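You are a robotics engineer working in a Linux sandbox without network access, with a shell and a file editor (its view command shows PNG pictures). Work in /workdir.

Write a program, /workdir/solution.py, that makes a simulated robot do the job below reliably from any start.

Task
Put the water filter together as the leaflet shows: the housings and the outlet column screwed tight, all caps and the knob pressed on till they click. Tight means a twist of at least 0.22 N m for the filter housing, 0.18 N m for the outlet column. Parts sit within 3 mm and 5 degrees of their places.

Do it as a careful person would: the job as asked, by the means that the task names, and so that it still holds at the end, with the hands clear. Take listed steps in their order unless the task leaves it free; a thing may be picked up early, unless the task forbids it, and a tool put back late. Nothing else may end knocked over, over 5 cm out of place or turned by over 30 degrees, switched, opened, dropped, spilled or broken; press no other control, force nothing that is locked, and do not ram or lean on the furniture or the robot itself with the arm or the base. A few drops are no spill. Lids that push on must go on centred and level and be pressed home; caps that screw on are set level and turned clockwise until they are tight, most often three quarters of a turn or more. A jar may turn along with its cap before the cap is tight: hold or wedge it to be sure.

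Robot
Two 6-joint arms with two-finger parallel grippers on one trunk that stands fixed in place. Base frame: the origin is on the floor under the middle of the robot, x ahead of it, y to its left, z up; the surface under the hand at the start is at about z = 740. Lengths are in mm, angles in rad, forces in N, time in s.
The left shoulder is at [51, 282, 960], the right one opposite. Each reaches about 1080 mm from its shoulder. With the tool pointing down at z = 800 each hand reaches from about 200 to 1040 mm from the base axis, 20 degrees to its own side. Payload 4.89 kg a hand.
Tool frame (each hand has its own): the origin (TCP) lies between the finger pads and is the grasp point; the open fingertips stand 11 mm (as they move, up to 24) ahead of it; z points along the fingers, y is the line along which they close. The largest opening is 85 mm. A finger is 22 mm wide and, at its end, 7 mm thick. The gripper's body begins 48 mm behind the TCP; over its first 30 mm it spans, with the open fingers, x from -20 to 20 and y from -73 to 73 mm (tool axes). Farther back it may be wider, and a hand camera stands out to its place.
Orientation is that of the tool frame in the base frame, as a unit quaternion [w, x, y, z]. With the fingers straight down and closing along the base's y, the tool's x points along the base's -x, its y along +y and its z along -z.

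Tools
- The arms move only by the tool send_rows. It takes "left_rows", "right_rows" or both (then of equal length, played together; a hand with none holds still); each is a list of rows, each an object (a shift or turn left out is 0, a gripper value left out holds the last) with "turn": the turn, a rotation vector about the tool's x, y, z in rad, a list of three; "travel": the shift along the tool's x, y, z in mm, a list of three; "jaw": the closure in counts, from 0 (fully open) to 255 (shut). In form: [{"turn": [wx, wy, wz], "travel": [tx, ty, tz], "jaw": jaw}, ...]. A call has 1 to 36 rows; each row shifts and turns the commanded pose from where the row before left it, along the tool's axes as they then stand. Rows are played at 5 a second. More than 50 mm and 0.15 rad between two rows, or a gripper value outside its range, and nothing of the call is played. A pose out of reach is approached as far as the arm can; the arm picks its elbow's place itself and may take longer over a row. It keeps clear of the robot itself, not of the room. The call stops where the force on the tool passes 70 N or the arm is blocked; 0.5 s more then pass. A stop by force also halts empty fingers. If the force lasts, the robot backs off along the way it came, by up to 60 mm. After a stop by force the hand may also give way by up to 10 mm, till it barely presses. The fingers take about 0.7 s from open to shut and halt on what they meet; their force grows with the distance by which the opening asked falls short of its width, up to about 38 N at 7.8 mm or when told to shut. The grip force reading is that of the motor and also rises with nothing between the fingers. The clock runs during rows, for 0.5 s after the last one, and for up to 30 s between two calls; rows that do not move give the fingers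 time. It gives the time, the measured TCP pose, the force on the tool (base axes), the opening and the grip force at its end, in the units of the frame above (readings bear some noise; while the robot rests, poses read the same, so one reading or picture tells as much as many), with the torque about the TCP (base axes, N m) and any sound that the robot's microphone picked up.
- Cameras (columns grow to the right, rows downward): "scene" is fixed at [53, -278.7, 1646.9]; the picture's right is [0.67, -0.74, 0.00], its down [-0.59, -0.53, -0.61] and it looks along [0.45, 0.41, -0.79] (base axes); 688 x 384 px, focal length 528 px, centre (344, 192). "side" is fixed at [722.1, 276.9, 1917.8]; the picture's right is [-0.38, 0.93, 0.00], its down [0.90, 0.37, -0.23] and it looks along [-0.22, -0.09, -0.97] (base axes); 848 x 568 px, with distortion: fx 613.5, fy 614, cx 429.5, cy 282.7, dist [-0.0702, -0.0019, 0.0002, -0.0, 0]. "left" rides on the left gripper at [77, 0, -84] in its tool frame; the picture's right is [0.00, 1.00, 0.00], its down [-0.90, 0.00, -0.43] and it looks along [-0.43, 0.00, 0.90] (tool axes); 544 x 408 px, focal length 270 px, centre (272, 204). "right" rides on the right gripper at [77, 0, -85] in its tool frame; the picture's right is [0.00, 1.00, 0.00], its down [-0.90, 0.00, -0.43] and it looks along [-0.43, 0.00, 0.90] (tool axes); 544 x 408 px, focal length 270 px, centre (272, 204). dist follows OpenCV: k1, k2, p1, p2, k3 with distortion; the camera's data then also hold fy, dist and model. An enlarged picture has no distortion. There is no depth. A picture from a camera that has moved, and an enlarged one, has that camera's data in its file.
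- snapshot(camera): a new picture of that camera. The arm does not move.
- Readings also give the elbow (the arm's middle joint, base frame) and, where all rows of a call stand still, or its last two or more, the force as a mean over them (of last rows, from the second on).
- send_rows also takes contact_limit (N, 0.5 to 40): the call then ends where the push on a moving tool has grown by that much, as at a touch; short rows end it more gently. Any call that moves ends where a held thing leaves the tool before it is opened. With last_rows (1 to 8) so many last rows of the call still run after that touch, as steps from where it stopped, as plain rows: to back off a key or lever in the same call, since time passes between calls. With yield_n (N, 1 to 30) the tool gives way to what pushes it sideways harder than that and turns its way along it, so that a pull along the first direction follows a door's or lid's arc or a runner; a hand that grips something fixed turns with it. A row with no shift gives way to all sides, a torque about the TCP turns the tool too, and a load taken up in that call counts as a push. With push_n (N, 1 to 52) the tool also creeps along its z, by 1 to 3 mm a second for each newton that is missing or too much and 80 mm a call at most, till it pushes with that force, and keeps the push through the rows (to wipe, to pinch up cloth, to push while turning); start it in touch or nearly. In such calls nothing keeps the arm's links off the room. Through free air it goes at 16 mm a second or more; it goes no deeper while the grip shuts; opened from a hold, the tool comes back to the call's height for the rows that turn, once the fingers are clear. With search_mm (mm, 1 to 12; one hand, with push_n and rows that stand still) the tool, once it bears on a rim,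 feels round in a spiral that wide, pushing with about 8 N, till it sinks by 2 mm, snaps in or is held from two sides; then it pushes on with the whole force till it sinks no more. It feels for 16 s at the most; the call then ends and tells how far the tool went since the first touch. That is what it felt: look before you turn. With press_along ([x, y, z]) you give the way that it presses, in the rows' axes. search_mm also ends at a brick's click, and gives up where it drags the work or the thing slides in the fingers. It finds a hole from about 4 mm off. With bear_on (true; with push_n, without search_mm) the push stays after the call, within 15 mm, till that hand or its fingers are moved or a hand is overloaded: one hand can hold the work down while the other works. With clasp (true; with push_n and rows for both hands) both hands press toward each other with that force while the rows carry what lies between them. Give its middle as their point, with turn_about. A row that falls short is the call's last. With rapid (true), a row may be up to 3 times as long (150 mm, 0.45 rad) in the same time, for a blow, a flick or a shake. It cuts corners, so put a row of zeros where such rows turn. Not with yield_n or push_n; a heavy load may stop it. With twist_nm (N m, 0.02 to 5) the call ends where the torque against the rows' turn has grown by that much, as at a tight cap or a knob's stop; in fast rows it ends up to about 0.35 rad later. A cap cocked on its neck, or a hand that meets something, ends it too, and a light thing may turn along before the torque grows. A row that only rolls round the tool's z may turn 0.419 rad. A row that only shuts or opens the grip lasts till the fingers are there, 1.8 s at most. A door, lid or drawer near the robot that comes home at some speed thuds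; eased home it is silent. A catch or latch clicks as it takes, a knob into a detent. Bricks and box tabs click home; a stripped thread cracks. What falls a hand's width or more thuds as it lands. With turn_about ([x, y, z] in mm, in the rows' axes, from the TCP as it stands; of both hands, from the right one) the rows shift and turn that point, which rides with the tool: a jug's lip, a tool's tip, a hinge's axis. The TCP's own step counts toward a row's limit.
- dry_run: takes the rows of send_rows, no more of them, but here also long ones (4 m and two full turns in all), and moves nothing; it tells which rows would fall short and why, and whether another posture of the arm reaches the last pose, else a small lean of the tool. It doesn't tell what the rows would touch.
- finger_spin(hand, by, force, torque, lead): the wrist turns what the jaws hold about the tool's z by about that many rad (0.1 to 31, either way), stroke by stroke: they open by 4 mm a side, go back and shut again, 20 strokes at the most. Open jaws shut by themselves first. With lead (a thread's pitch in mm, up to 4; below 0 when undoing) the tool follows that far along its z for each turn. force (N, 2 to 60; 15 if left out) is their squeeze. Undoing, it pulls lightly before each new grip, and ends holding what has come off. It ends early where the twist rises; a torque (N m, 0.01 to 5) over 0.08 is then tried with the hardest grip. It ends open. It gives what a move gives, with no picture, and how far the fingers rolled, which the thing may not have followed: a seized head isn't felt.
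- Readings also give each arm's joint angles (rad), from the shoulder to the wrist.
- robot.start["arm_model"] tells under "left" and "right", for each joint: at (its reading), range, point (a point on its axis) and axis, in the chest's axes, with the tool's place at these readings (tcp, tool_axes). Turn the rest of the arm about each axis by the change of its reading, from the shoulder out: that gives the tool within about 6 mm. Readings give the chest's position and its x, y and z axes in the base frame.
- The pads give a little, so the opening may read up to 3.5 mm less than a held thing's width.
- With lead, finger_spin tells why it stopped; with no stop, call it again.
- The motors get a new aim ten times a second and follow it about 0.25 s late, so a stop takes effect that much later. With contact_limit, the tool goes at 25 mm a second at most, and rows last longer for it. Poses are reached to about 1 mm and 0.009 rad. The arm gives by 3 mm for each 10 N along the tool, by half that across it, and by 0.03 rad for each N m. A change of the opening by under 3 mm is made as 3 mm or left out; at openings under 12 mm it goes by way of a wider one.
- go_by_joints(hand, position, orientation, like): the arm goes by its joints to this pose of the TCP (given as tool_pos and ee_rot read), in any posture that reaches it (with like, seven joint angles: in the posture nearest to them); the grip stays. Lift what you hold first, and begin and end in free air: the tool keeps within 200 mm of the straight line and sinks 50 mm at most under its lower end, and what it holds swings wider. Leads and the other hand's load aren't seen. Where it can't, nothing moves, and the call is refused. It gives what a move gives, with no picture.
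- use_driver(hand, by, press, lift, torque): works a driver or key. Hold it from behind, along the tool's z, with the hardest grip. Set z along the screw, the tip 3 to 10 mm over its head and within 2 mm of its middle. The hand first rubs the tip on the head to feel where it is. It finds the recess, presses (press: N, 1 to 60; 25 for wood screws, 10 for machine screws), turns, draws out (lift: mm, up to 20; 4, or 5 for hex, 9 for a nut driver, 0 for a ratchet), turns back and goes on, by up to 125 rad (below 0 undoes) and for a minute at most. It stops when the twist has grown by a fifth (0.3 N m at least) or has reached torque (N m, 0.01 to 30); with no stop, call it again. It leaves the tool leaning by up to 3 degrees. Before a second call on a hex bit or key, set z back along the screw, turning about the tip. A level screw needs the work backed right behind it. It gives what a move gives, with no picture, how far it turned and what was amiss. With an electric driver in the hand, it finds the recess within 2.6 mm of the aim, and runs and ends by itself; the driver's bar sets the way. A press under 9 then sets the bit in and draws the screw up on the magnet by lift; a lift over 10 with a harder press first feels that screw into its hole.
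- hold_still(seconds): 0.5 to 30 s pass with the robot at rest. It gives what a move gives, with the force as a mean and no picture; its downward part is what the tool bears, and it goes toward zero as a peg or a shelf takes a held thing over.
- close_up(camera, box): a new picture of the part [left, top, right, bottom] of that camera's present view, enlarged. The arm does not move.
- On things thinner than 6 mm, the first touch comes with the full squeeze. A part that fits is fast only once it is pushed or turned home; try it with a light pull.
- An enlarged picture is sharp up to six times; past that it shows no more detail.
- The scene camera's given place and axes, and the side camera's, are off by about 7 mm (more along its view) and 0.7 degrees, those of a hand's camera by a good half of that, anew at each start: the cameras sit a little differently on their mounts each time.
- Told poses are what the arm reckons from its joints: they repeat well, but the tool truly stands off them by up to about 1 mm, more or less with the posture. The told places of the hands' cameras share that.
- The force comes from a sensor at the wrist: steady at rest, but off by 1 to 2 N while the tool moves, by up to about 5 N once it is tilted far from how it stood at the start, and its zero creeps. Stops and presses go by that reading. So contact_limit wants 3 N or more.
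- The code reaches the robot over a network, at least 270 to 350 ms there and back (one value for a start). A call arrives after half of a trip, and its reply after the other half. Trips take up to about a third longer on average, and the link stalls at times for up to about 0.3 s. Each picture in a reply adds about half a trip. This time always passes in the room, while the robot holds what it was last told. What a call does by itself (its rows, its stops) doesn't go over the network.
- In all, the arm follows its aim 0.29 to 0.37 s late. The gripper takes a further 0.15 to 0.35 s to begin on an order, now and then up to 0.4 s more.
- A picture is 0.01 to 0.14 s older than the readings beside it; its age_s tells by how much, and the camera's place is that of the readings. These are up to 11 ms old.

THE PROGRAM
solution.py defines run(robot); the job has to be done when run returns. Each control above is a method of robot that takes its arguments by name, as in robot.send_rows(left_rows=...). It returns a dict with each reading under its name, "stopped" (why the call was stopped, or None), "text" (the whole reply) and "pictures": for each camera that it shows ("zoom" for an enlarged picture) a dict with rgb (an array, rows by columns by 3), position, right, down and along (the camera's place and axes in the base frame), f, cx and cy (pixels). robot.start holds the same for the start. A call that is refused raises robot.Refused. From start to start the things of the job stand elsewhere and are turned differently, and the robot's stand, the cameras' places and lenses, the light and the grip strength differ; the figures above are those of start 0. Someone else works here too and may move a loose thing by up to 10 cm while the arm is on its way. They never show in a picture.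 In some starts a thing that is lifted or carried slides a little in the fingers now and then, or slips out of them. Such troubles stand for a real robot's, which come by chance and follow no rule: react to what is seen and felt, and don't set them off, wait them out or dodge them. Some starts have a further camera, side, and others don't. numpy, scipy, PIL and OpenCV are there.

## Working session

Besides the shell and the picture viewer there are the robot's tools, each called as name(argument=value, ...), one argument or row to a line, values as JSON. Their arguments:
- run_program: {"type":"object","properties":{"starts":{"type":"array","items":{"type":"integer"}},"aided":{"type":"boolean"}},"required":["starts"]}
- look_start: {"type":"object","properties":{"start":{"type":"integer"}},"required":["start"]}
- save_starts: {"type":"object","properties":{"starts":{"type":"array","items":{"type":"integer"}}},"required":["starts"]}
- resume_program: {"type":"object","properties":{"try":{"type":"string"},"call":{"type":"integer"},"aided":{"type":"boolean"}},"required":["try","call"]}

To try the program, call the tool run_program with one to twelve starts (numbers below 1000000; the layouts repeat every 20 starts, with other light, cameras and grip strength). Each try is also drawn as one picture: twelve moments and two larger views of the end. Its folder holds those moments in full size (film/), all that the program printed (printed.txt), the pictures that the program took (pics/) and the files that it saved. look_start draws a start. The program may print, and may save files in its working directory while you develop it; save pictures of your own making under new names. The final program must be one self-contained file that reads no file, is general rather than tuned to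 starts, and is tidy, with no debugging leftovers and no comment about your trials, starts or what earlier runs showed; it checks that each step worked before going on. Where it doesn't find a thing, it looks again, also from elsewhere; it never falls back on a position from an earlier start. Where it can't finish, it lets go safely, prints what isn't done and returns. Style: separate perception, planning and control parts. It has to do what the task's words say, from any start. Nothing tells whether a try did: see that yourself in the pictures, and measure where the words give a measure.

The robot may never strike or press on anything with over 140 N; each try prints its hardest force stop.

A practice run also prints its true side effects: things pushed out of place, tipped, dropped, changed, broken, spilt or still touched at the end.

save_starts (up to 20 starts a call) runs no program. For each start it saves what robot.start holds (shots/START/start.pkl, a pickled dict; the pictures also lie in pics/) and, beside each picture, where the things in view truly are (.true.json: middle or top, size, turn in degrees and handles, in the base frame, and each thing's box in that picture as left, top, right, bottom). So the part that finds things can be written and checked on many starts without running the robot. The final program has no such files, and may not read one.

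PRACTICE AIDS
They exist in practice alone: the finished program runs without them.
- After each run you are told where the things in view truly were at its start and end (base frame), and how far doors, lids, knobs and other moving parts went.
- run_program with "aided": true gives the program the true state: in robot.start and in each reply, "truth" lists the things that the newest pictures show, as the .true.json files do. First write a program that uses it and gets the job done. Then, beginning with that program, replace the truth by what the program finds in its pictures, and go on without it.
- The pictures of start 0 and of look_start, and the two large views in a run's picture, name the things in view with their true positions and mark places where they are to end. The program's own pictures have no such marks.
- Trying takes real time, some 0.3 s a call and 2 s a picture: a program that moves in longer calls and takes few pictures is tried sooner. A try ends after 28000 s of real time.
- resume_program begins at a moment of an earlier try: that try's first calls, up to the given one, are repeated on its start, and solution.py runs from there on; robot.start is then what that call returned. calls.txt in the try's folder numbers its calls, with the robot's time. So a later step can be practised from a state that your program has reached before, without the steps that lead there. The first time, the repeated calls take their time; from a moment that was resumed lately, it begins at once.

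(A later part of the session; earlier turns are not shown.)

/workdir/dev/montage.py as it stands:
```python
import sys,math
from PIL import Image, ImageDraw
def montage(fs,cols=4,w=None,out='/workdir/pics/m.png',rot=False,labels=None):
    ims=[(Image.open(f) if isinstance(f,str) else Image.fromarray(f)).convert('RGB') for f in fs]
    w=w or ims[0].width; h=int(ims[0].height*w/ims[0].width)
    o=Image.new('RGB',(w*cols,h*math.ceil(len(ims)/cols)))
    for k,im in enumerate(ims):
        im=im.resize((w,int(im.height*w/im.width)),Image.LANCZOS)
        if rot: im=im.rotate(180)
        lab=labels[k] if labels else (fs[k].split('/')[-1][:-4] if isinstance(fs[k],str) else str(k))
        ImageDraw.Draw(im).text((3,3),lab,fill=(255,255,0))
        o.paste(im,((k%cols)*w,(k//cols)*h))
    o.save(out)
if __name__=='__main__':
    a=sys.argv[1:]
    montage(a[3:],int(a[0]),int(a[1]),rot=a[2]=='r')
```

resume_program(
  try="029_start32",
  call=100,
)

```text
start 32: the program ran to its end; ended at 233 s after 26 calls; force stops 0; side effects: none; picture: runs/030_start32/film.png
truly, at the start (base frame, mm): filter base middle [595.0, 281.0, 764.0], turned -96.0 degrees; housing seal middle [403.0, 338.0, 758.0], turned -90.0 degrees; riser pipe middle [467.0, -96.0, 798.0], turned -53.0 degrees; sediment cartridge middle [327.0, 389.0, 776.0], turned -77.0 degrees; housing seal middle [403.0, 250.0, 758.0], turned -90.0 degrees; riser pipe middle [503.0, -69.0, 798.0], turned -53.0 degrees; carbon cartridge middle [327.0, 580.0, 776.0], turned -83.0 degrees; housing seal middle [403.0, 162.0, 758.0], turned -90.0 degrees; riser pipe middle [539.0, -42.0, 798.0], turned -53.0 degrees; resin cartridge middle [322.0, 469.0, 776.0], turned -147.0 degrees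; outlet washer middle [403.0, 95.0, 758.0], turned -90.0 degrees; filter spout middle [390.0, -197.0, 760.0], turned -79.0 degrees; retainer cap middle [350.0, -17.0, 748.0], turned -145.0 degrees; filter housing middle [442.0, 664.0, 769.0], turned -153.0 degrees; retainer cap middle [659.0, -157.0, 748.0], turned -178.0 degrees; filter housing middle [574.0, 558.0, 769.0], turned -96.0 degrees
truly, at the end (base frame, mm): filter base middle [596.0, 281.0, 764.0], turned -96.0 degrees; housing seal middle [403.0, 338.0, 758.0], turned -90.0 degrees; riser pipe middle [467.0, -96.0, 798.0], turned -53.0 degrees; sediment cartridge middle [327.0, 389.0, 776.0], turned -77.0 degrees; housing seal middle [403.0, 250.0, 758.0], turned -90.0 degrees; riser pipe middle [503.0, -69.0, 798.0], turned -53.0 degrees; carbon cartridge middle [327.0, 580.0, 776.0], turned -83.0 degrees; housing seal middle [611.0, 383.0, 787.0], turned -63.0 degrees; riser pipe middle [539.0, -42.0, 798.0], turned -53.0 degrees; resin cartridge middle [322.0, 469.0, 776.0], turned -147.0 degrees; outlet washer middle [403.0, 95.0, 758.0], turned -90.0 degrees; filter spout middle [390.0, -197.0, 760.0], turned -79.0 degrees; retainer cap middle [350.0, -17.0, 748.0], turned -145.0 degrees; filter housing middle [442.0, 664.0, 769.0], turned -153.0 degrees; retainer cap middle [659.0, -157.0, 748.0], turned -178.0 degrees; filter housing middle [574.0, 558.0, 769.0], turned -96.0 degrees
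result False snappop
Stopped: DEV: case done. Not fitted: seal, seal, seal, riser pipe, riser pipe, riser pipe, sediment cartridge, carbon cartridge, resin cartridge, retainer cap, retainer cap, retainer cap, housing, housing, housing, outlet washer, outlet column, spout, knob.
calls 97 clock 233.2 real 267
```

```bash
cd /workdir && ls runs | tail -20 && wc -l src/*.py && cat runs/030_start32/log.txt | tail -60
```

```text
028_start21
028_start22
028_start23
028_start24
028_start25
028_start26
028_start27
028_start28
028_start29
029_start30
029_start31
029_start32
029_start33
029_start34
029_start35
029_start36
029_start37
029_start38
029_start39
030_start32
   101 src/00_head.py
   122 src/10_solids.py
   212 src/12_kit.py
    39 src/14_hand.py
   184 src/20_vision.py
    99 src/22_colour.py
   269 src/24_survey.py
   127 src/25_stray.py
    80 src/26_measure.py
    92 src/28_scene.py
    88 src/30_arm.py
   471 src/32_plan.py
   130 src/40_control.py
   553 src/50_job.py
    13 src/90_run.py
  2580 total
c73 t187    seated v001 d [-0.1  -0.5  12.15] turn [  -9.36  -12.79 -173.22] sup 0.55 scale 1.000
c76 t193       send_rows {'contact_limit': 5.0} {'stopped': 'touch'} [586.7, 348.4, 815.2] F [-0.6, -1.5, 0.0] open 0.0
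c77 t196       send_rows {'push_n': 14.0} {} [586.5, 348.4, 796.8] F [-2.8, -0.6, 12.8] open 0.0
c79 t199       send_rows {'contact_limit': 5.0} {'stopped': 'touch'} [586.5, 348.5, 797.0] F [0.6, -0.5, 0.3] open 0.0
c80 t200    press -4.1 14.0 snappop
c82 t201    seated v002 d [ 0.38 -0.45 11.38] turn [ -25.58    0.47 -172.03] sup 0.49 scale 1.001
c84 t207       send_rows {'contact_limit': 5.0} {'stopped': 'touch'} [571.1, 378.1, 820.4] F [-0.1, 0.1, 0.0] open 0.0
c85 t210       send_rows {'push_n': 14.0} {} [571.9, 378.6, 796.9] F [-4.0, -0.2, 12.6] open 0.0
c87 t213       send_rows {'contact_limit': 5.0} {'stopped': 'touch'} [572.2, 378.5, 796.8] F [0.3, 0.1, 0.0] open 0.0
c88 t214    press -4.3 14.0 snappop
c90 t216    seated v003 d [ 1.41  1.9  14.59] turn [  -9.71  -10.16 -173.27] sup 0.35 scale 0.999
c92 t223       send_rows {'contact_limit': 5.0} {'stopped': 'touch'} [583.2, 353.1, 797.0] F [1.0, 0.7, 0.1] open 0.0
c93 t226       send_rows {'push_n': 14.0} {} [583.2, 353.0, 796.8] F [-3.3, 0.4, 15.3] open 0.0
c95 t229       send_rows {'contact_limit': 5.0} {'stopped': 'touch'} [583.2, 353.0, 796.9] F [0.5, 0.3, 1.0] open 0.0
c96 t230    press -4.2 14.0 snappop
c96 t230 PRINT Stopped: DEV: case done. Not fitted: seal, seal, seal, riser pipe, riser pipe, riser pipe, sediment cartridge, carbon cartridge, resin cartridge, retainer cap, retainer cap, retainer cap, housing, housing, housing, outlet washer, outlet column, spout, knob.
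```

```bash
cd /workdir && cat src/50_job.py
```

```text
# ======================================================================================
# Control: the job
# ======================================================================================

NEAR_ROW, FAR_ROW = (380.0, 0.26), (600.0, 0.12)
MOST_ATTEMPTS = 12
SNAP_FORCE = 36.0
MOST_SEARCHES = 4
LEAST_SCORE, SURE_SCORE = 0.25, 0.45


def hands_by_side(point):
    return HANDS[::-1] if point[1] < -120 else HANDS


class Job:
    def __init__(self, robot):
        self.arms = {hand: Arm(robot, hand) for hand in HANDS}
        chest = Pose(np.array(robot.start["chest position"], float), np.array(robot.start["chest axes"], float).T)
        self.kinematics = {hand: Kinematics(robot.start["arm_model"][hand], chest) for hand in HANDS}
        self.scene = self.planner = self.tone = self.busy = None
        self.last_seen, self.mistaken = {}, []
        self.searches, self.least_support = 0, LEAST_SUPPORT

    # ---- getting about ----

    def travel(self, arm, goal, opening=None, without=None):
        body = loaded_skin(*arm.load) if arm.load else hand_skin(round(max(arm.opening, opening or 0.0)))
        try:
            legs = self.planner.route(arm.hand, arm.aim, goal, body, without)
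        except NoWay:
            legs = None
        if legs is None or not arm.follow(legs, opening):
            self.planner.shunned.append((arm.hand, goal))
            raise Setback(f"the {arm.hand} arm did not get there: {arm.stopped or 'the way is barred'}")

    def park(self, arm):
        self.travel(arm, self.planner.rest[arm.hand])

    def use(self, hand):
        """The arm of that hand, once the other is out of its way."""
        if self.busy not in (None, hand):
            self.park(self.arms[self.busy])
        self.busy = hand
        return self.arms[hand]

    # ---- finding things ----

    def overview(self):
        """Wide views of the whole table, from high over it."""
        def view_from(arm, row, y, roll=0.0):
            x, pitch = row
            arm.move(Pose(np.array([x, y, SURVEY_Z]), turn((roll, 0, 0)) @ tool_rotation(0, pitch)), 45.0)
            return arm.look()

        left, right = self.arms.values()
        views = [view_from(right, row, y) for row, y in ((NEAR_ROW, -80), (FAR_ROW, -80), (FAR_ROW, -330), (NEAR_ROW, -330))]
        inner = [view_from(left, row, 200) for row in (FAR_ROW, NEAR_ROW)]
        table = Survey(inner, {"left": table_tone(inner)}).table_top()
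        y = min(480.0, table.at.p[1] + table.half[1] - 200)
        return views + inner + [view_from(left, row, y, 0.2) for row in (NEAR_ROW, FAR_ROW)]

    def calibration_views(self, arm):
        """Close views of the boss nearest to the arm, with the wrist turned, from two heights."""
        shoulder = self.kinematics[arm.hand].points[0]
        bosses = [self.scene.base.to_world((x, 0, BOSS_TOP)) for x in BOSS_X]
        boss = bosses[1] if arm.hand == "left" else min(bosses, key=lambda p: flat_distance(p, shoulder))
        stations = []
        for heights, yaws in (((960, 930), (-1.5, 0, 1.5)), ((860, 885, 905), (1.5, 0, -1.5))):
            options = [[Pose(at_height(boss, z), tool_rotation(yaw)) for yaw in yaws] for z in heights]
            options = [[pose for pose, room in zip(poses, self.planner.clearance(arm.hand, poses, hand_skin(85))[0])
                        if room > 12] for poses in options]
            views = []
            for pose in max(options, key=len):
                self.travel(arm, pose)
                views += [arm.look(boss, size) for size in ((72, 200) if pose.p[2] > 920 else (72,))]
            stations.append(views)
        return stations

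    def survey(self):
        """Finds the table and the base, calibrates the cameras on the base, then finds the parts."""
        views = self.overview()
        self.tone = {hand: table_tone([view for view in views if view.hand == hand]) for hand in HANDS}
        survey = Survey(views, self.tone)
        table = survey.table_top()
        fit = survey.base(within(table, 0), BASE_MODEL)
        if fit is None or fit.support < LEAST_SUPPORT:
            raise NoWay("the filter's base is not to be seen")
        base = fit.pose
        survey.ignore(placed([SLAB], base))
        leaflets = survey.leaflets(table)
        self.scene = Scene(table, leaflets, base, survey.heights(table, leaflets + placed([SLAB], base)))
        self.planner, self.busy = Planner(self.scene, self.kinematics), "left"
        for hand in ("right", "left"):
            arm = self.use(hand)
            own = [view for view in views if view.hand == hand]
            arm.correction, base = calibrate(self.calibration_views(arm) + [[view] for view in own], base)
            for view in own:
                view.pose = view.told @ arm.correction
        survey = Survey(views, self.tone)
        table = survey.table_top()
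        survey.ignore(placed([SLAB], base))
        leaflets = survey.leaflets(table)
        parts, heights = survey.kit(table, base, leaflets)
        self.scene = self.planner.scene = Scene(table, leaflets, base, heights)
        self.scene.add_kit(parts, heights)

    def look_round(self, points):
        """Wide views of the table round the points, each by a hand that gets there."""
        views = []
        for point in points:
            for hand in hands_by_side(point):
                pose = self.planner.viewpoint(hand, point)
                if pose is not None:
                    views += self.look_from(hand, pose)
                    break
        return views

    def look_from(self, hand, pose, *zoom):
        """A list with the view from that tool pose; it is empty if the hand does not get there."""
        with contextlib.suppress(Setback):
            arm = self.use(hand)
            self.travel(arm, pose, None if arm.load else FULL_OPENING)
            return [arm.look(*zoom)]
        return []

    def inspect(self, guess):
        """What close views from several sides make of a part that wide views have hinted at."""
        kind, (middle, size) = guess.kind, close_view(guess)
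        options = [(hand, self.planner.standpoints(hand, middle)) for hand in hands_by_side(middle)]
        hand, poses = max(options, key=lambda option: len(option[1]))
        views = [view for pose in poses for view in self.look_from(hand, pose, middle, 1.3 * size + 30)]
        return Search(views, self.tone, kind, self.scene).made_out(guess) if views else guess

    def search(self, kind):
        """Looks for a part that is not where it was: first round that place, then all over the table.

        Each search takes its views from somewhat other places than the one before, and is content with less.
        """
        near, table = self.last_seen.get(kind, self.scene.base.p), self.scene.table
        across = np.arange(self.scene.left_wall - 200, -450, -260)
        rounds = ([near + (dx, dy, 0) for dx, dy in ((70, 90), (-90, 0), (70, -90))],
                  [np.array([table.at.p[0] + dx, y, TABLE_Z]) for y in across for dx in (-170, 110)])
        views, found, shift = [], [], 60.0 * heading(2.4 * self.searches) * (self.searches > 0)
        self.searches += 1
        for points, reach in zip(rounds, (260.0, 2000.0)):
            views += self.look_round(np.array(points) + shift)
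            expected = within(table, -10) * ramp(np.linalg.norm(GRID - at_height(near, TABLE_Z), axis=2), reach + 60, reach)
            expected *= np.where(self.scene.relief.heights > 45, 0.5, 1.0)
            guesses = Search(views, self.tone, kind, self.scene).guesses(expected) if views else []
            for guess in sorted((guess for guess in guesses if guess.score > 0.1), key=self.credit, reverse=True)[:3]:
                found.append(self.inspect(guess))
                if self.credit(found[-1]) > SURE_SCORE:
                    self.scene.loose.append(at_rest(found[-1]))
                    return
        found = [part for part in found if part.score > max(LEAST_SCORE * 0.7 ** (self.searches - 1), 0.15)]
        if found:
            self.scene.loose.append(at_rest(max(found, key=self.credit)))

    def credit(self, part):
        """A part's score, less for each time that such a part was taken to be at that place and was not."""
        doubts = sum(other.kind is part.kind and flat_distance(other.middle, part.middle) < 12 for other in self.mistaken)
        return part.score * 0.75 ** doubts

    def strike_off(self, part):
        self.scene.loose.remove(part)
        self.mistaken.append(part)
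        self.last_seen[part.kind] = part.middle

    def accepts(self, fit):
        """Whether a fit is good enough. Edges may be faint, so each refusal lowers the bar for the rest of the step."""
        if fit.support >= self.least_support:
            return True
        self.least_support = max(0.8 * self.least_support, LEAST_SUPPORT / 2)
        return False

    def sight(self, arm, part):
        """Measures a loose part from over it; one that is not there is struck off."""
        kind = part.kind
        view = arm.look(*close_view(part))
        fit = fit_part(part, [view], 10.0, self.scene.things(part))
        if not self.accepts(fit):
            self.strike_off(part)
            raise Setback(f"the {kind.name} is not where it was")
        part.pose = fit.pose
        if kind.socket and abs(part.pose.axis[2]) > 0.6:
            standing = part if part.pose.axis[2] > 0 else part.upended
            part.pose = (standing.upended if shows_socket(view, standing) else standing).pose

    def sight_load(self, arm):
        """Measures how the part lies in the fingers; tells whether it was made out."""
        kind = arm.load[0]
        if not self.grips(arm):
            raise Slip(f"the {kind.name} has slipped out")
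        size = 150 if kind is SPOUT else math.hypot(2 * kind.radius, 0.7 * kind.height) + 22
        fit = fit_held(arm.look(arm.carried.middle, size), arm.pose, kind, arm.grasp)
        if not self.accepts(fit):
            return False
        arm.load = kind, fit.pose
        return True

    def sight_seated(self, arm, step):
        """The fit of the step's part on its guide."""
        seat = seat_pose(self.scene.base, step, step.seat)
        self.hover_over(arm, Part(step.kind, seat.shifted(UP * (step.rest - step.seat))))
        return fit_seated(arm.look(*close_view(Part(step.kind, seat))), step.kind, seat, self.scene.things())

    def sight_guide(self, arm, step):
        """The base's pose as the guide of this step shows it; None if the guide is not where it was."""
        base, stack = self.scene.base, self.scene.assembly(step.x)
        view = arm.look(seat_pose(base, step, step.entry).p, 2 * step.guide.radius + 50)
        others = placed([piece for piece in self.scene.assembly() if all(piece is not own for own in stack)], base)
        whole, guide = fit_guide(view, base, stack, step.guide, others + arm.carried.pieces)
        if not self.accepts(whole) or flat_distance(whole.pose.p, base.p) > 5:
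            return None
        self.scene.base = Pose(at_height(whole.pose.p, TABLE_Z), base.R)
        return Pose(at_height(guide.p, TABLE_Z), base.R)

    def find_base(self):
        """Looks for the base round where it was."""
        near, views = self.scene.base.p, []
        allowed = np.linalg.norm(GRID - at_height(near, TABLE_Z), axis=2) < 220
        for offsets in (((40, 90), (40, -90)), ((-90, 0), (140, 0))):
            views += self.look_round([near + (dx, dy, 0) for dx, dy in offsets])
            fit = Survey(views, self.tone).base(allowed, self.scene.assembly()) if views else None
            if fit is not None and fit.support >= LEAST_SUPPORT:
                self.scene.base = Pose(at_height(fit.pose.p, TABLE_Z), fit.pose.R)
                return
        raise Setback("the filter's base is not to be seen")

    # ---- handling ----

    @staticmethod
    def grips(arm):
        return -4.5 < arm.opening - grip_width(*arm.load) < 3

    def roll_out(self, arm, nudge):
        """Rolls a part out of a tight place, each stroke ending before its top leaves the fingertips."""
        part, thought, rolled = nudge.part, nudge.part.middle, 0.0
        self.travel(arm, nudge.start.shifted(UP * RAISE), 50.0)
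        self.sight(arm, part)
        arm.set_opening(0.0)
        start = nudge.start.shifted(nudge.way * (nudge.way @ (part.middle - thought)) + UP * 8)
        while rolled < ROLL:
            overlap = min(nudge.overlap + rolled, FINGER_WIDTH - 2)
            arm.move(start.shifted(nudge.way * (nudge.overlap + rolled - overlap)), 15.0)
            if not arm.lower(12.0, 4.0, 2.0):
                break
            stroke = min(overlap - 1, ROLL - rolled + 0.1)
            arm.move(arm.aim.shifted(nudge.way * 2 * stroke), 3.0)
            arm.rise(8.0)
            rolled += stroke
        arm.rise(RAISE)
        self.scene.loose.remove(part)
        self.last_seen[part.kind] = part.middle + nudge.way * rolled

    def take(self, arm, transfer):
        """Picks the part up; tells False if it stands so far from where it was thought that a new plan is needed."""
        part, kind, rise = transfer.part, transfer.part.kind, approach_rise(transfer.part)
        self.travel(arm, transfer.pick.shifted(UP * rise), transfer.opening)
        self.sight(arm, part)
        pick = min(tools_for(kind, part.pose, transfer.hold), key=lambda tool: angle_between(tool, transfer.pick), default=None)
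        if pick is None or flat_distance(pick.p, transfer.pick.p) > 6 or angle_between(pick, transfer.pick) > 0.3:
            return False
        arm.move(pick.shifted(UP * rise))
        if arm.lower(rise, 10.0, 5.0) and arm.pose.p[2] > pick.p[2] + 2.5:
            self.strike_off(part)
            self.planner.shunned.append((arm.hand, pick))
            arm.rise(rise)
            raise Setback(f"the fingers met something on the way to the {kind.name}")
        deeper = (0.4 + 4 * part.pose.lean) * (kind is SEAL)
        if kind.is_ring and arm.lower(arm.pose.p[2] - pick.p[2] + 4.5, 5.0, 2.0):
            pick, deeper = Pose(at_height(pick.p, max(arm.pose.p[2] + SEAL.tips, pick.p[2] - 1.5)), pick.R), 0.0
        arm.settle(pick.shifted(-UP * deeper), 0.7 if kind.holder else 1.3, within_height=0.4 if kind.is_ring else 1.5)
        off = arm.pose.inverse() @ pick
        arm.grasp = Pose(off.p * (1, 0, 1), turn(turn_of(off.R) * (0, 1, 0))) @ transfer.hold
        arm.set_opening(kind.width - kind.squash if kind.squash else 0.0)
        arm.load, arm.heard = (kind, arm.grasp), ""
        if not self.grips(arm):
            arm.load = None
            arm.set_opening(transfer.opening)
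            self.strike_off(part)
            arm.rise(rise)
            raise Setback(f"the fingers missed the {kind.name}")
        self.scene.loose.remove(part)
        self.mistaken = [other for other in self.mistaken if other.kind is not kind]
        self.last_seen[kind] = part.middle
        arm.rise(RAISE)
        return True

    def carry(self, arm, goal):
        """Takes the held part there, and keeps in mind where it would have fallen."""
        kind, hold = arm.load
        start = arm.carried.middle
        try:
            self.travel(arm, goal)
        finally:
            end = Part(kind, arm.pose @ hold).middle
            self.last_seen[kind] = end if arm.stopped else (start + end) / 2

    def release(self, arm, spare=11.0):
        width, arm.load = grip_width(*arm.load), None
        arm.set_opening(width + spare)

    def hover_over(self, arm, part):
        """Brings the open hand over a part that it has let go of; tells how far over its grasp it then is."""
        tool = min(tools_for(part.kind, part.pose, arm.grasp), key=lambda option: angle_between(option, arm.aim))
        self.travel(arm, tool.shifted(UP * approach_rise(part)), max(part.kind.width + 14, 36.0))
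        return approach_rise(part)

    def put_down(self, arm, place, anyhow=False):
        """Stands or lays the held part on the table at a planned tool pose; anyhow, on whatever is there."""
        kind, planned = arm.load
        goal = place @ planned
        self.carry(arm, place.shifted(UP * RAISE))
        self.sight_load(arm)
        hold = arm.load[1]
        rotation = turn_onto(place.R @ hold.axis, goal.axis) @ place.R
        place = Pose(goal.p - rotation @ hold.p, rotation)
        self.last_seen[kind] = goal.p
        arm.move(place.shifted(UP * RAISE))
        arm.lower(RAISE - 10, 8.0, 5.0) or arm.lower(40.0, 5.0, 2.5)
        part = arm.carried
        if part.level > 8 and not anyhow:
            self.planner.shunned_spots.append(part.middle)
            arm.rise(RAISE)
            raise Setback(f"something is in the way of the {kind.name}")
        self.release(arm, 16.0)
        self.scene.loose.append(Part(kind, Pose(at_height(part.pose.p, goal.p[2]), goal.R)))
        arm.rise(RAISE + 20)

    def insert(self, arm, step, base):
        """Brings the held part onto its guide and down as far as it goes lightly; tells whether it went on.

        A seal is held by its wall, so it goes only as far as to where the inner finger touches the boss.
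        """
        kind, hold = arm.load
        seat = seat_pose(base, step, step.entry + 4)
        rotation = seat.R @ hold.R.T if kind is SPOUT else turn_onto(arm.aim.R @ hold.axis, UP) @ arm.aim.R
        start = Pose(seat.p - rotation @ hold.p, rotation)
        if kind is SEAL:
            start = start.shifted(UP * max(step.entry + 5 - fingertip_height(start, kind), 0.0))
        arm.move(Pose(at_height(start.p, arm.aim.p[2]), rotation))
        if not arm.lower(arm.aim.p[2] - start.p[2], 8.0, 5.0):
            arm.settle(start, 0.35, hold.p)
            arm.lower(arm.pose.p[2] - start.p[2] + step.entry + 4 - step.rest + 3.5)
        if kind is SEAL:
            return fingertip_height(arm.pose, kind) < step.entry + 3.0
        depth = min((step.entry - step.rest) / 2, 6.0)
        if step.entry - depth < self.foot(arm) < step.entry + 2.5 and not kind.is_ring:
            arm.push(10.0, 1.0, search_mm=3)
        elif step.fixing == "slide" and self.foot(arm) > step.seat + 2:
            arm.push(14.0, 1.0 + (self.foot(arm) - step.seat) / 14)
        return self.foot(arm) < (step.seat + 8 if step.fixing == "slide" else step.entry - depth)

    @staticmethod
    def foot(arm):
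        return arm.carried.pose.p[2] - TABLE_Z

    def press(self, arm, step, force, side=0.0, gap=1.2):
        """Presses on the part's top with the shut fingertips; tells how far over its seat it then stands."""
        touch = self.planner.touch(arm.hand, step, arm.aim, side, gap)
        self.travel(arm, touch.shifted(UP * 30), 0.0)
        arm.settle(touch.shifted(UP * 30), 0.6 if step.is_pierced else 2.0)
        if arm.lower(36.0, 5.0) and force:
            arm.push(force, 2.0)
            arm.rise(6.0)
            arm.lower(16.0, 5.0, 2.0)
        height = arm.pose.p[2] - touch.p[2]
        arm.rise(30.0)
        return height

    def mount(self, arm, step):
        """Brings the held part onto its guide."""
        for _ in range(4):
            cost, place = self.planner.best_mount(arm.hand, step, arm.load[1], None)
            if not np.isfinite(cost):
                break
            hover = place.shifted(UP * hover_rise(step, arm.load[1], self.planner.stack_top(step)))
            self.carry(arm, hover)
            if not self.sight_load(arm) or step.fixing == "screw" and not along_tool(arm.load[1]):
                raise Setback(f"the {step.kind.name} has slid in the fingers")
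            base = self.sight_guide(arm, step)
            self.last_seen[step.kind] = arm.carried.middle
            if base is None:
                self.find_base()
                self.use(arm.hand)
                continue
            try:
                if self.insert(arm, step, base):
                    return
            except Slip:
                arm.move(Pose(at_height(arm.aim.p, hover.p[2]), arm.aim.R))
                return
            arm.move(Pose(at_height(arm.aim.p, hover.p[2]), arm.aim.R), 15.0)
        raise Setback(f"the {step.kind.name} does not go on")

    # ---- fixing a part that is on its guide; each tells False if the part is not there after all ----

    def snap(self, arm, step):
        """Presses a cap on till it clicks, and again if it pops off."""
        if arm.load:
            arm.push(SNAP_FORCE, 2.4)
            self.release(arm)
            arm.rise(RAISE)
        for force in (SNAP_FORCE, 45.0, 30.0, 45.0):
            height = self.press(arm, step, 0.0 if arm.latched else force)
            if arm.latched or height < -2.5:
                break
        if height > 2.0:
            arm.heard = ""
            raise Setback(f"the {step.kind.name} is not home")
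        return height > -2.5

    def screw(self, arm, step):
        """Turns the part on its thread until it is tight; one that binds early is undone and taken off."""
        kind, turns = step.kind, (step.rest - step.seat + 1) / step.lead * 2 * math.pi
        if not arm.load:
            fit = self.sight_seated(arm, step)
            if not self.accepts(fit):
                return False
            arm.lower(self.hover_over(arm, Part(kind, fit.pose)), 10.0, 5.0)
        arm.load = None
        tight = any(arm.spin(by, step.lead, step.torque) for by in (min(turns, 30.0), 5.0, 5.0, 5.0))
        arm.rise(RAISE)
        height = self.press(arm, step, 0.0)
        if tight and height > 2.5:
            stuck = Part(kind, seat_pose(self.scene.base, step, step.seat + height))
            arm.lower(self.hover_over(arm, stuck), 10.0, 5.0)
            arm.spin(-min(turns, 30.0), -step.lead, 1.5 * step.torque)
            arm.set_opening(0.0)
            arm.load = kind, arm.grasp
            arm.rise(self.planner.stack_top(step) + 22 - self.foot(arm), 10.0)
            self.recover()
            return False
        if not tight and height > -2.5:
            raise Setback(f"the {kind.name} is not tight")
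        return tight

    def let_go(self, arm, step):
        """Lets a part slide or drop to its seat, and presses on its high side until it is seen there.

        Where the fingertips have slid off it, they press closer to the guide. A part that stays high counts as loose again.
        """
        kind, seat, height = step.kind, seat_pose(self.scene.base, step, step.seat), np.inf
        if arm.load:
            self.release(arm, 8.0 if kind.aside else 11.0)
            arm.rise(RAISE)
        for presses_left in reversed(range(7 if kind.is_ring else 4)):
            fit = self.sight_seated(arm, step)
            level = fit.pose.p[2] < seat.p[2] + 2.4 and fit.pose.lean < 0.065
            if level and fit.support >= (LEAST_SUPPORT if abs(height) < 2.0 else SURE_SUPPORT):
                return kind is not SPOUT or self.aim_spout(arm, seat, fit.pose)
            if fit.support < LEAST_SUPPORT / 2 or not presses_left:
                break
            side = yaw_of(-fit.pose.R[:, 0] if kind is SPOUT else -fit.pose.axis)
            height = self.press(arm, step, 14.0, side, 0.0 if height < -2.5 else 1.2)
            if height < -2.5 and fit.support < SURE_SUPPORT:
                return False
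        if fit.support >= LEAST_SUPPORT:
            self.scene.loose.append(at_rest(Part(kind, fit.pose)))
        return False

    def aim_spout(self, arm, seat, pose):
        """Turns the seated spout to its bearing with a finger on either side of its arm, and feels that it is there."""
        for _ in range(3):
            askew = wrap(yaw_of(pose.R[:, 0]) - yaw_of(seat.R[:, 0]))
            arc = self.planner.swing(arm.hand, seat, askew)
            if arc is None:
                if abs(askew) < 0.06:
                    return True
                raise NoWay("no room to turn the spout")
            self.travel(arm, arc[0].shifted(UP * RAISE), SWING_OPENING)
            felt = False
            if not arm.lower(RAISE, 5.0, 5.0):
                arm.set_opening(SPOUT_ARM + 3)
                arm.follow([arc])
                arm.settle(arc[-1], 0.5)
                arm.set_opening(SPOUT_ARM - 2.5)
                felt = arm.opening > SPOUT_ARM - 1.3
                arm.set_opening(SWING_OPENING)
            arm.rise(RAISE)
            if felt:
                return True
            pose = self.inspect(Part(SPOUT, seat)).pose
            self.use(arm.hand)
        raise Setback("the spout does not point to the front")

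    # ---- the steps ----

    def recover(self):
        """Leaves the hand empty: a part that is still held is put on a free spot or, failing that, on what is under it."""
        arm = self.arms[self.busy]
        for anyhow in (False, False, True):
            if arm.load and self.grips(arm):
                with contextlib.suppress(Setback, NoWay):
                    self.sight_load(arm)
                    self.put_down(arm, self.planner.setting_down(arm.hand, *arm.load, arm.pose.p), anyhow)
        with contextlib.suppress(Setback):
            if arm.load and self.grips(arm):
                arm.lower(arm.carried.level + 5, 5.0, 5.0)
                self.last_seen[arm.load[0]] = arm.carried.middle
            if arm.load:
                self.release(arm)
                arm.rise(RAISE)

    def fetch(self, step):
        """Takes a part one transfer on; tells whether it is then on its guide."""
        if not self.scene.loose_of(step.kind):
            raise (Setback if self.searches < MOST_SEARCHES else NoWay)(f"the {step.kind.name} is not to be seen")
        move = self.planner.next_move(step, self.busy)
        arm = self.use(move.hand)
        if isinstance(move, Nudge):
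            self.roll_out(arm, move)
        elif self.take(arm, move):
            if not move.staged:
                self.mount(arm, step)
                return True
            self.put_down(arm, move.place)
        return False

    def do(self, step):
        fix = {"snap": self.snap, "screw": self.screw}.get(step.fixing, self.let_go)
        on_guide, self.planner.shunned = False, []
        self.searches, self.least_support = 0, LEAST_SUPPORT
        for _ in range(MOST_ATTEMPTS):
            try:
                if not on_guide and self.scene.lacks(step.kind):
                    self.search(step.kind)
                if ring := self.scene.lies_seated(step):
                    self.scene.loose.remove(ring)
                    break
                on_guide = on_guide or self.fetch(step)
                on_guide = on_guide and fix(self.arms[self.busy], step)
                if on_guide:
                    break
            except Setback as setback:
                print(f"Trying again: {setback}.")
                if not on_guide:
                    self.recover()
        else:
            raise NoWay(f"the {step.kind.name} could not be fitted")
        self.scene.fitted.append(Part(step.kind, seat_pose(Pose(np.zeros(3)), step, step.seat)))

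    def withdraw(self):
        """Lets go of what is held and takes the hand clear of the work."""
        if self.planner is not None:
            with contextlib.suppress(Setback, NoWay):
                self.recover()
            with contextlib.suppress(Setback, NoWay):
                self.park(self.arms[self.busy])
```

```bash
cd /workdir && ls runs/030_start32 runs/030_start32/film | head -50; python3 dev/montage.py 3 520 n runs/030_start32/v00*.jpg; cat runs/030_start32/all.txt | head -80
```

```text
runs/030_start32:
all.txt
calls.txt
film
film.png
log.txt
pics
printed.txt
solution.py
v001.pkl
v001_seated_seal.jpg
v002.pkl
v002_seated_seal.jpg
v003.pkl
v003_seated_seal.jpg

runs/030_start32/film:
00_0s.png
01_17s.png
02_33s.png
03_54s.png
04_68s.png
05_103s.png
06_116s.png
07_139s.png
08_156s.png
09_185s.png
10_207s.png
11_233s.png
c72 t187.0 real 200 send_rows left 2 {} aim [587.75 397.89 860.79] at [587.6, 397.0, 861.9] F [-0.4, -0.3, -0.6] T [0.05, -0.07, 0.0] open 36.0 0.0 {}
c74 t189.5 real 203 send_rows left 2 {} aim [586.53 349.14 831.1 ] at [586.4, 348.4, 832.0] F [0.6, 0.7, 0.3] T [-0.09, 0.09, 0.01] open 0.0 23.2 {}
c75 t190.7 real 204 send_rows left 1 {} aim [586.62 349.66 830.47] at [587.0, 349.4, 830.8] F [0.5, 0.2, -0.3] T [-0.03, 0.07, 0.03] open 0.0 22.6 {}
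c76 t193.0 real 207 send_rows left 12 {'contact_limit': 5.0} aim [586.62 349.66 794.47] at [586.7, 348.4, 815.2] F [-0.6, -1.5, 0.0] T [0.0, 0.09, 0.0] open 0.0 23.3 {'stopped': 'touch'}
c77 t195.9 real 213 send_rows left 10 {'push_n': 14.0} aim [586.7 348.4 815.2] at [586.5, 348.4, 796.8] F [-2.8, -0.6, 12.8] T [0.01, 0.15, 0.02] open 0.0 18.9 {}
c78 t197.1 real 216 send_rows left 1 {} aim [586.5 348.4 802.8] at [586.5, 348.6, 797.9] F [-0.2, 0.0, 0.2] T [-0.02, 0.04, 0.01] open 0.0 22.8 {}
c79 t198.7 real 218 send_rows left 8 {'contact_limit': 5.0} aim [586.5 348.6 781.9] at [586.5, 348.5, 797.0] F [0.6, -0.5, 0.3] T [0.03, 0.07, 0.01] open 0.0 19.1 {'stopped': 'touch'}
c80 t200.0 real 221 send_rows left 2 {} aim [586.5 348.5 827. ] at [586.7, 349.2, 826.6] F [0.1, 0.0, -1.1] T [0.01, 0.01, -0.01] open 0.0 23.7 {}
c81 t201.4 real 222 send_rows left 2 {} aim [583.59 392.46 860.79] at [584.2, 392.8, 860.6] F [0.6, -0.3, -0.5] T [0.05, 0.08, 0.01] open 36.0 0.0 {}
c83 t205.3 real 227 send_rows left 8 {} aim [571.4  378.13 831.1 ] at [571.8, 378.1, 831.1] F [0.4, 1.1, -0.5] T [-0.15, 0.06, 0.01] open 0.0 23.2 {}
c84 t207.2 real 229 send_rows left 12 {'contact_limit': 5.0} aim [571.4  378.13 795.1 ] at [571.1, 378.1, 820.4] F [-0.1, 0.1, 0.0] T [-0.02, 0.09, 0.03] open 0.0 23.7 {'stopped': 'touch'}
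c85 t210.2 real 235 send_rows left 10 {'push_n': 14.0} aim [571.1 378.1 820.4] at [571.9, 378.6, 796.9] F [-4.0, -0.2, 12.6] T [0.0, 0.13, 0.01] open 0.0 18.6 {}
c86 t211.3 real 237 send_rows left 1 {} aim [571.9 378.6 802.9] at [572.1, 378.6, 797.5] F [0.7, 0.0, -0.5] T [0.0, 0.1, 0.01] open 0.0 23.3 {}
c87 t212.7 real 239 send_rows left 8 {'contact_limit': 5.0} aim [572.1 378.6 781.5] at [572.2, 378.5, 796.8] F [0.3, 0.1, 0.0] T [-0.04, 0.06, 0.01] open 0.0 19.5 {'stopped': 'touch'}
c88 t214.1 real 240 send_rows left 2 {} aim [572.2 378.5 826.8] at [572.1, 378.6, 826.9] F [0.2, 0.3, -0.2] T [-0.05, 0.04, 0.0] open 0.0 23.3 {}
c89 t216.1 real 243 send_rows left 2 {} aim [606.28 405.56 860.79] at [606.1, 405.6, 861.0] F [-0.1, -0.3, -0.8] T [0.04, -0.01, -0.01] open 36.0 0.0 {}
c91 t219.6 real 247 send_rows left 7 {} aim [583.56 352.87 831.1 ] at [583.2, 353.0, 831.4] F [1.3, 1.2, -0.4] T [-0.15, 0.19, 0.0] open 0.0 23.6 {}
c92 t223.3 real 252 send_rows left 12 {'contact_limit': 5.0} aim [583.56 352.87 795.1 ] at [583.2, 353.1, 797.0] F [1.0, 0.7, 0.1] T [-0.09, 0.1, 0.03] open 0.0 19.2 {'stopped': 'touch'}
c93 t226.2 real 257 send_rows left 10 {'push_n': 14.0} aim [583.2 353.1 797. ] at [583.2, 353.0, 796.8] F [-3.3, 0.4, 15.3] T [-0.03, 0.13, 0.0] open 0.0 18.6 {}
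c94 t227.4 real 259 send_rows left 1 {} aim [583.2 353.  802.8] at [583.3, 353.1, 796.9] F [0.2, 0.4, 1.1] T [-0.04, 0.02, 0.02] open 0.0 19.1 {}
c95 t228.8 real 261 send_rows left 8 {'contact_limit': 5.0} aim [583.3 353.1 780.9] at [583.2, 353.0, 796.9] F [0.5, 0.3, 1.0] T [-0.07, 0.06, 0.02] open 0.0 19.1 {'stopped': 'touch'}
c96 t230.2 real 263 send_rows left 2 {} aim [583.2 353.  826.9] at [583.6, 353.1, 826.5] F [0.9, 0.0, -0.6] T [0.01, 0.12, 0.0] open 0.0 23.3 {}
c97 t233.2 real 267 send_rows left 10 {} aim [ 330.  520. 1100.] at [328.6, 519.6, 1098.6] F [0.6, -0.1, -0.5] T [0.03, 0.08, 0.01] open 0.0 23.2 {}
```

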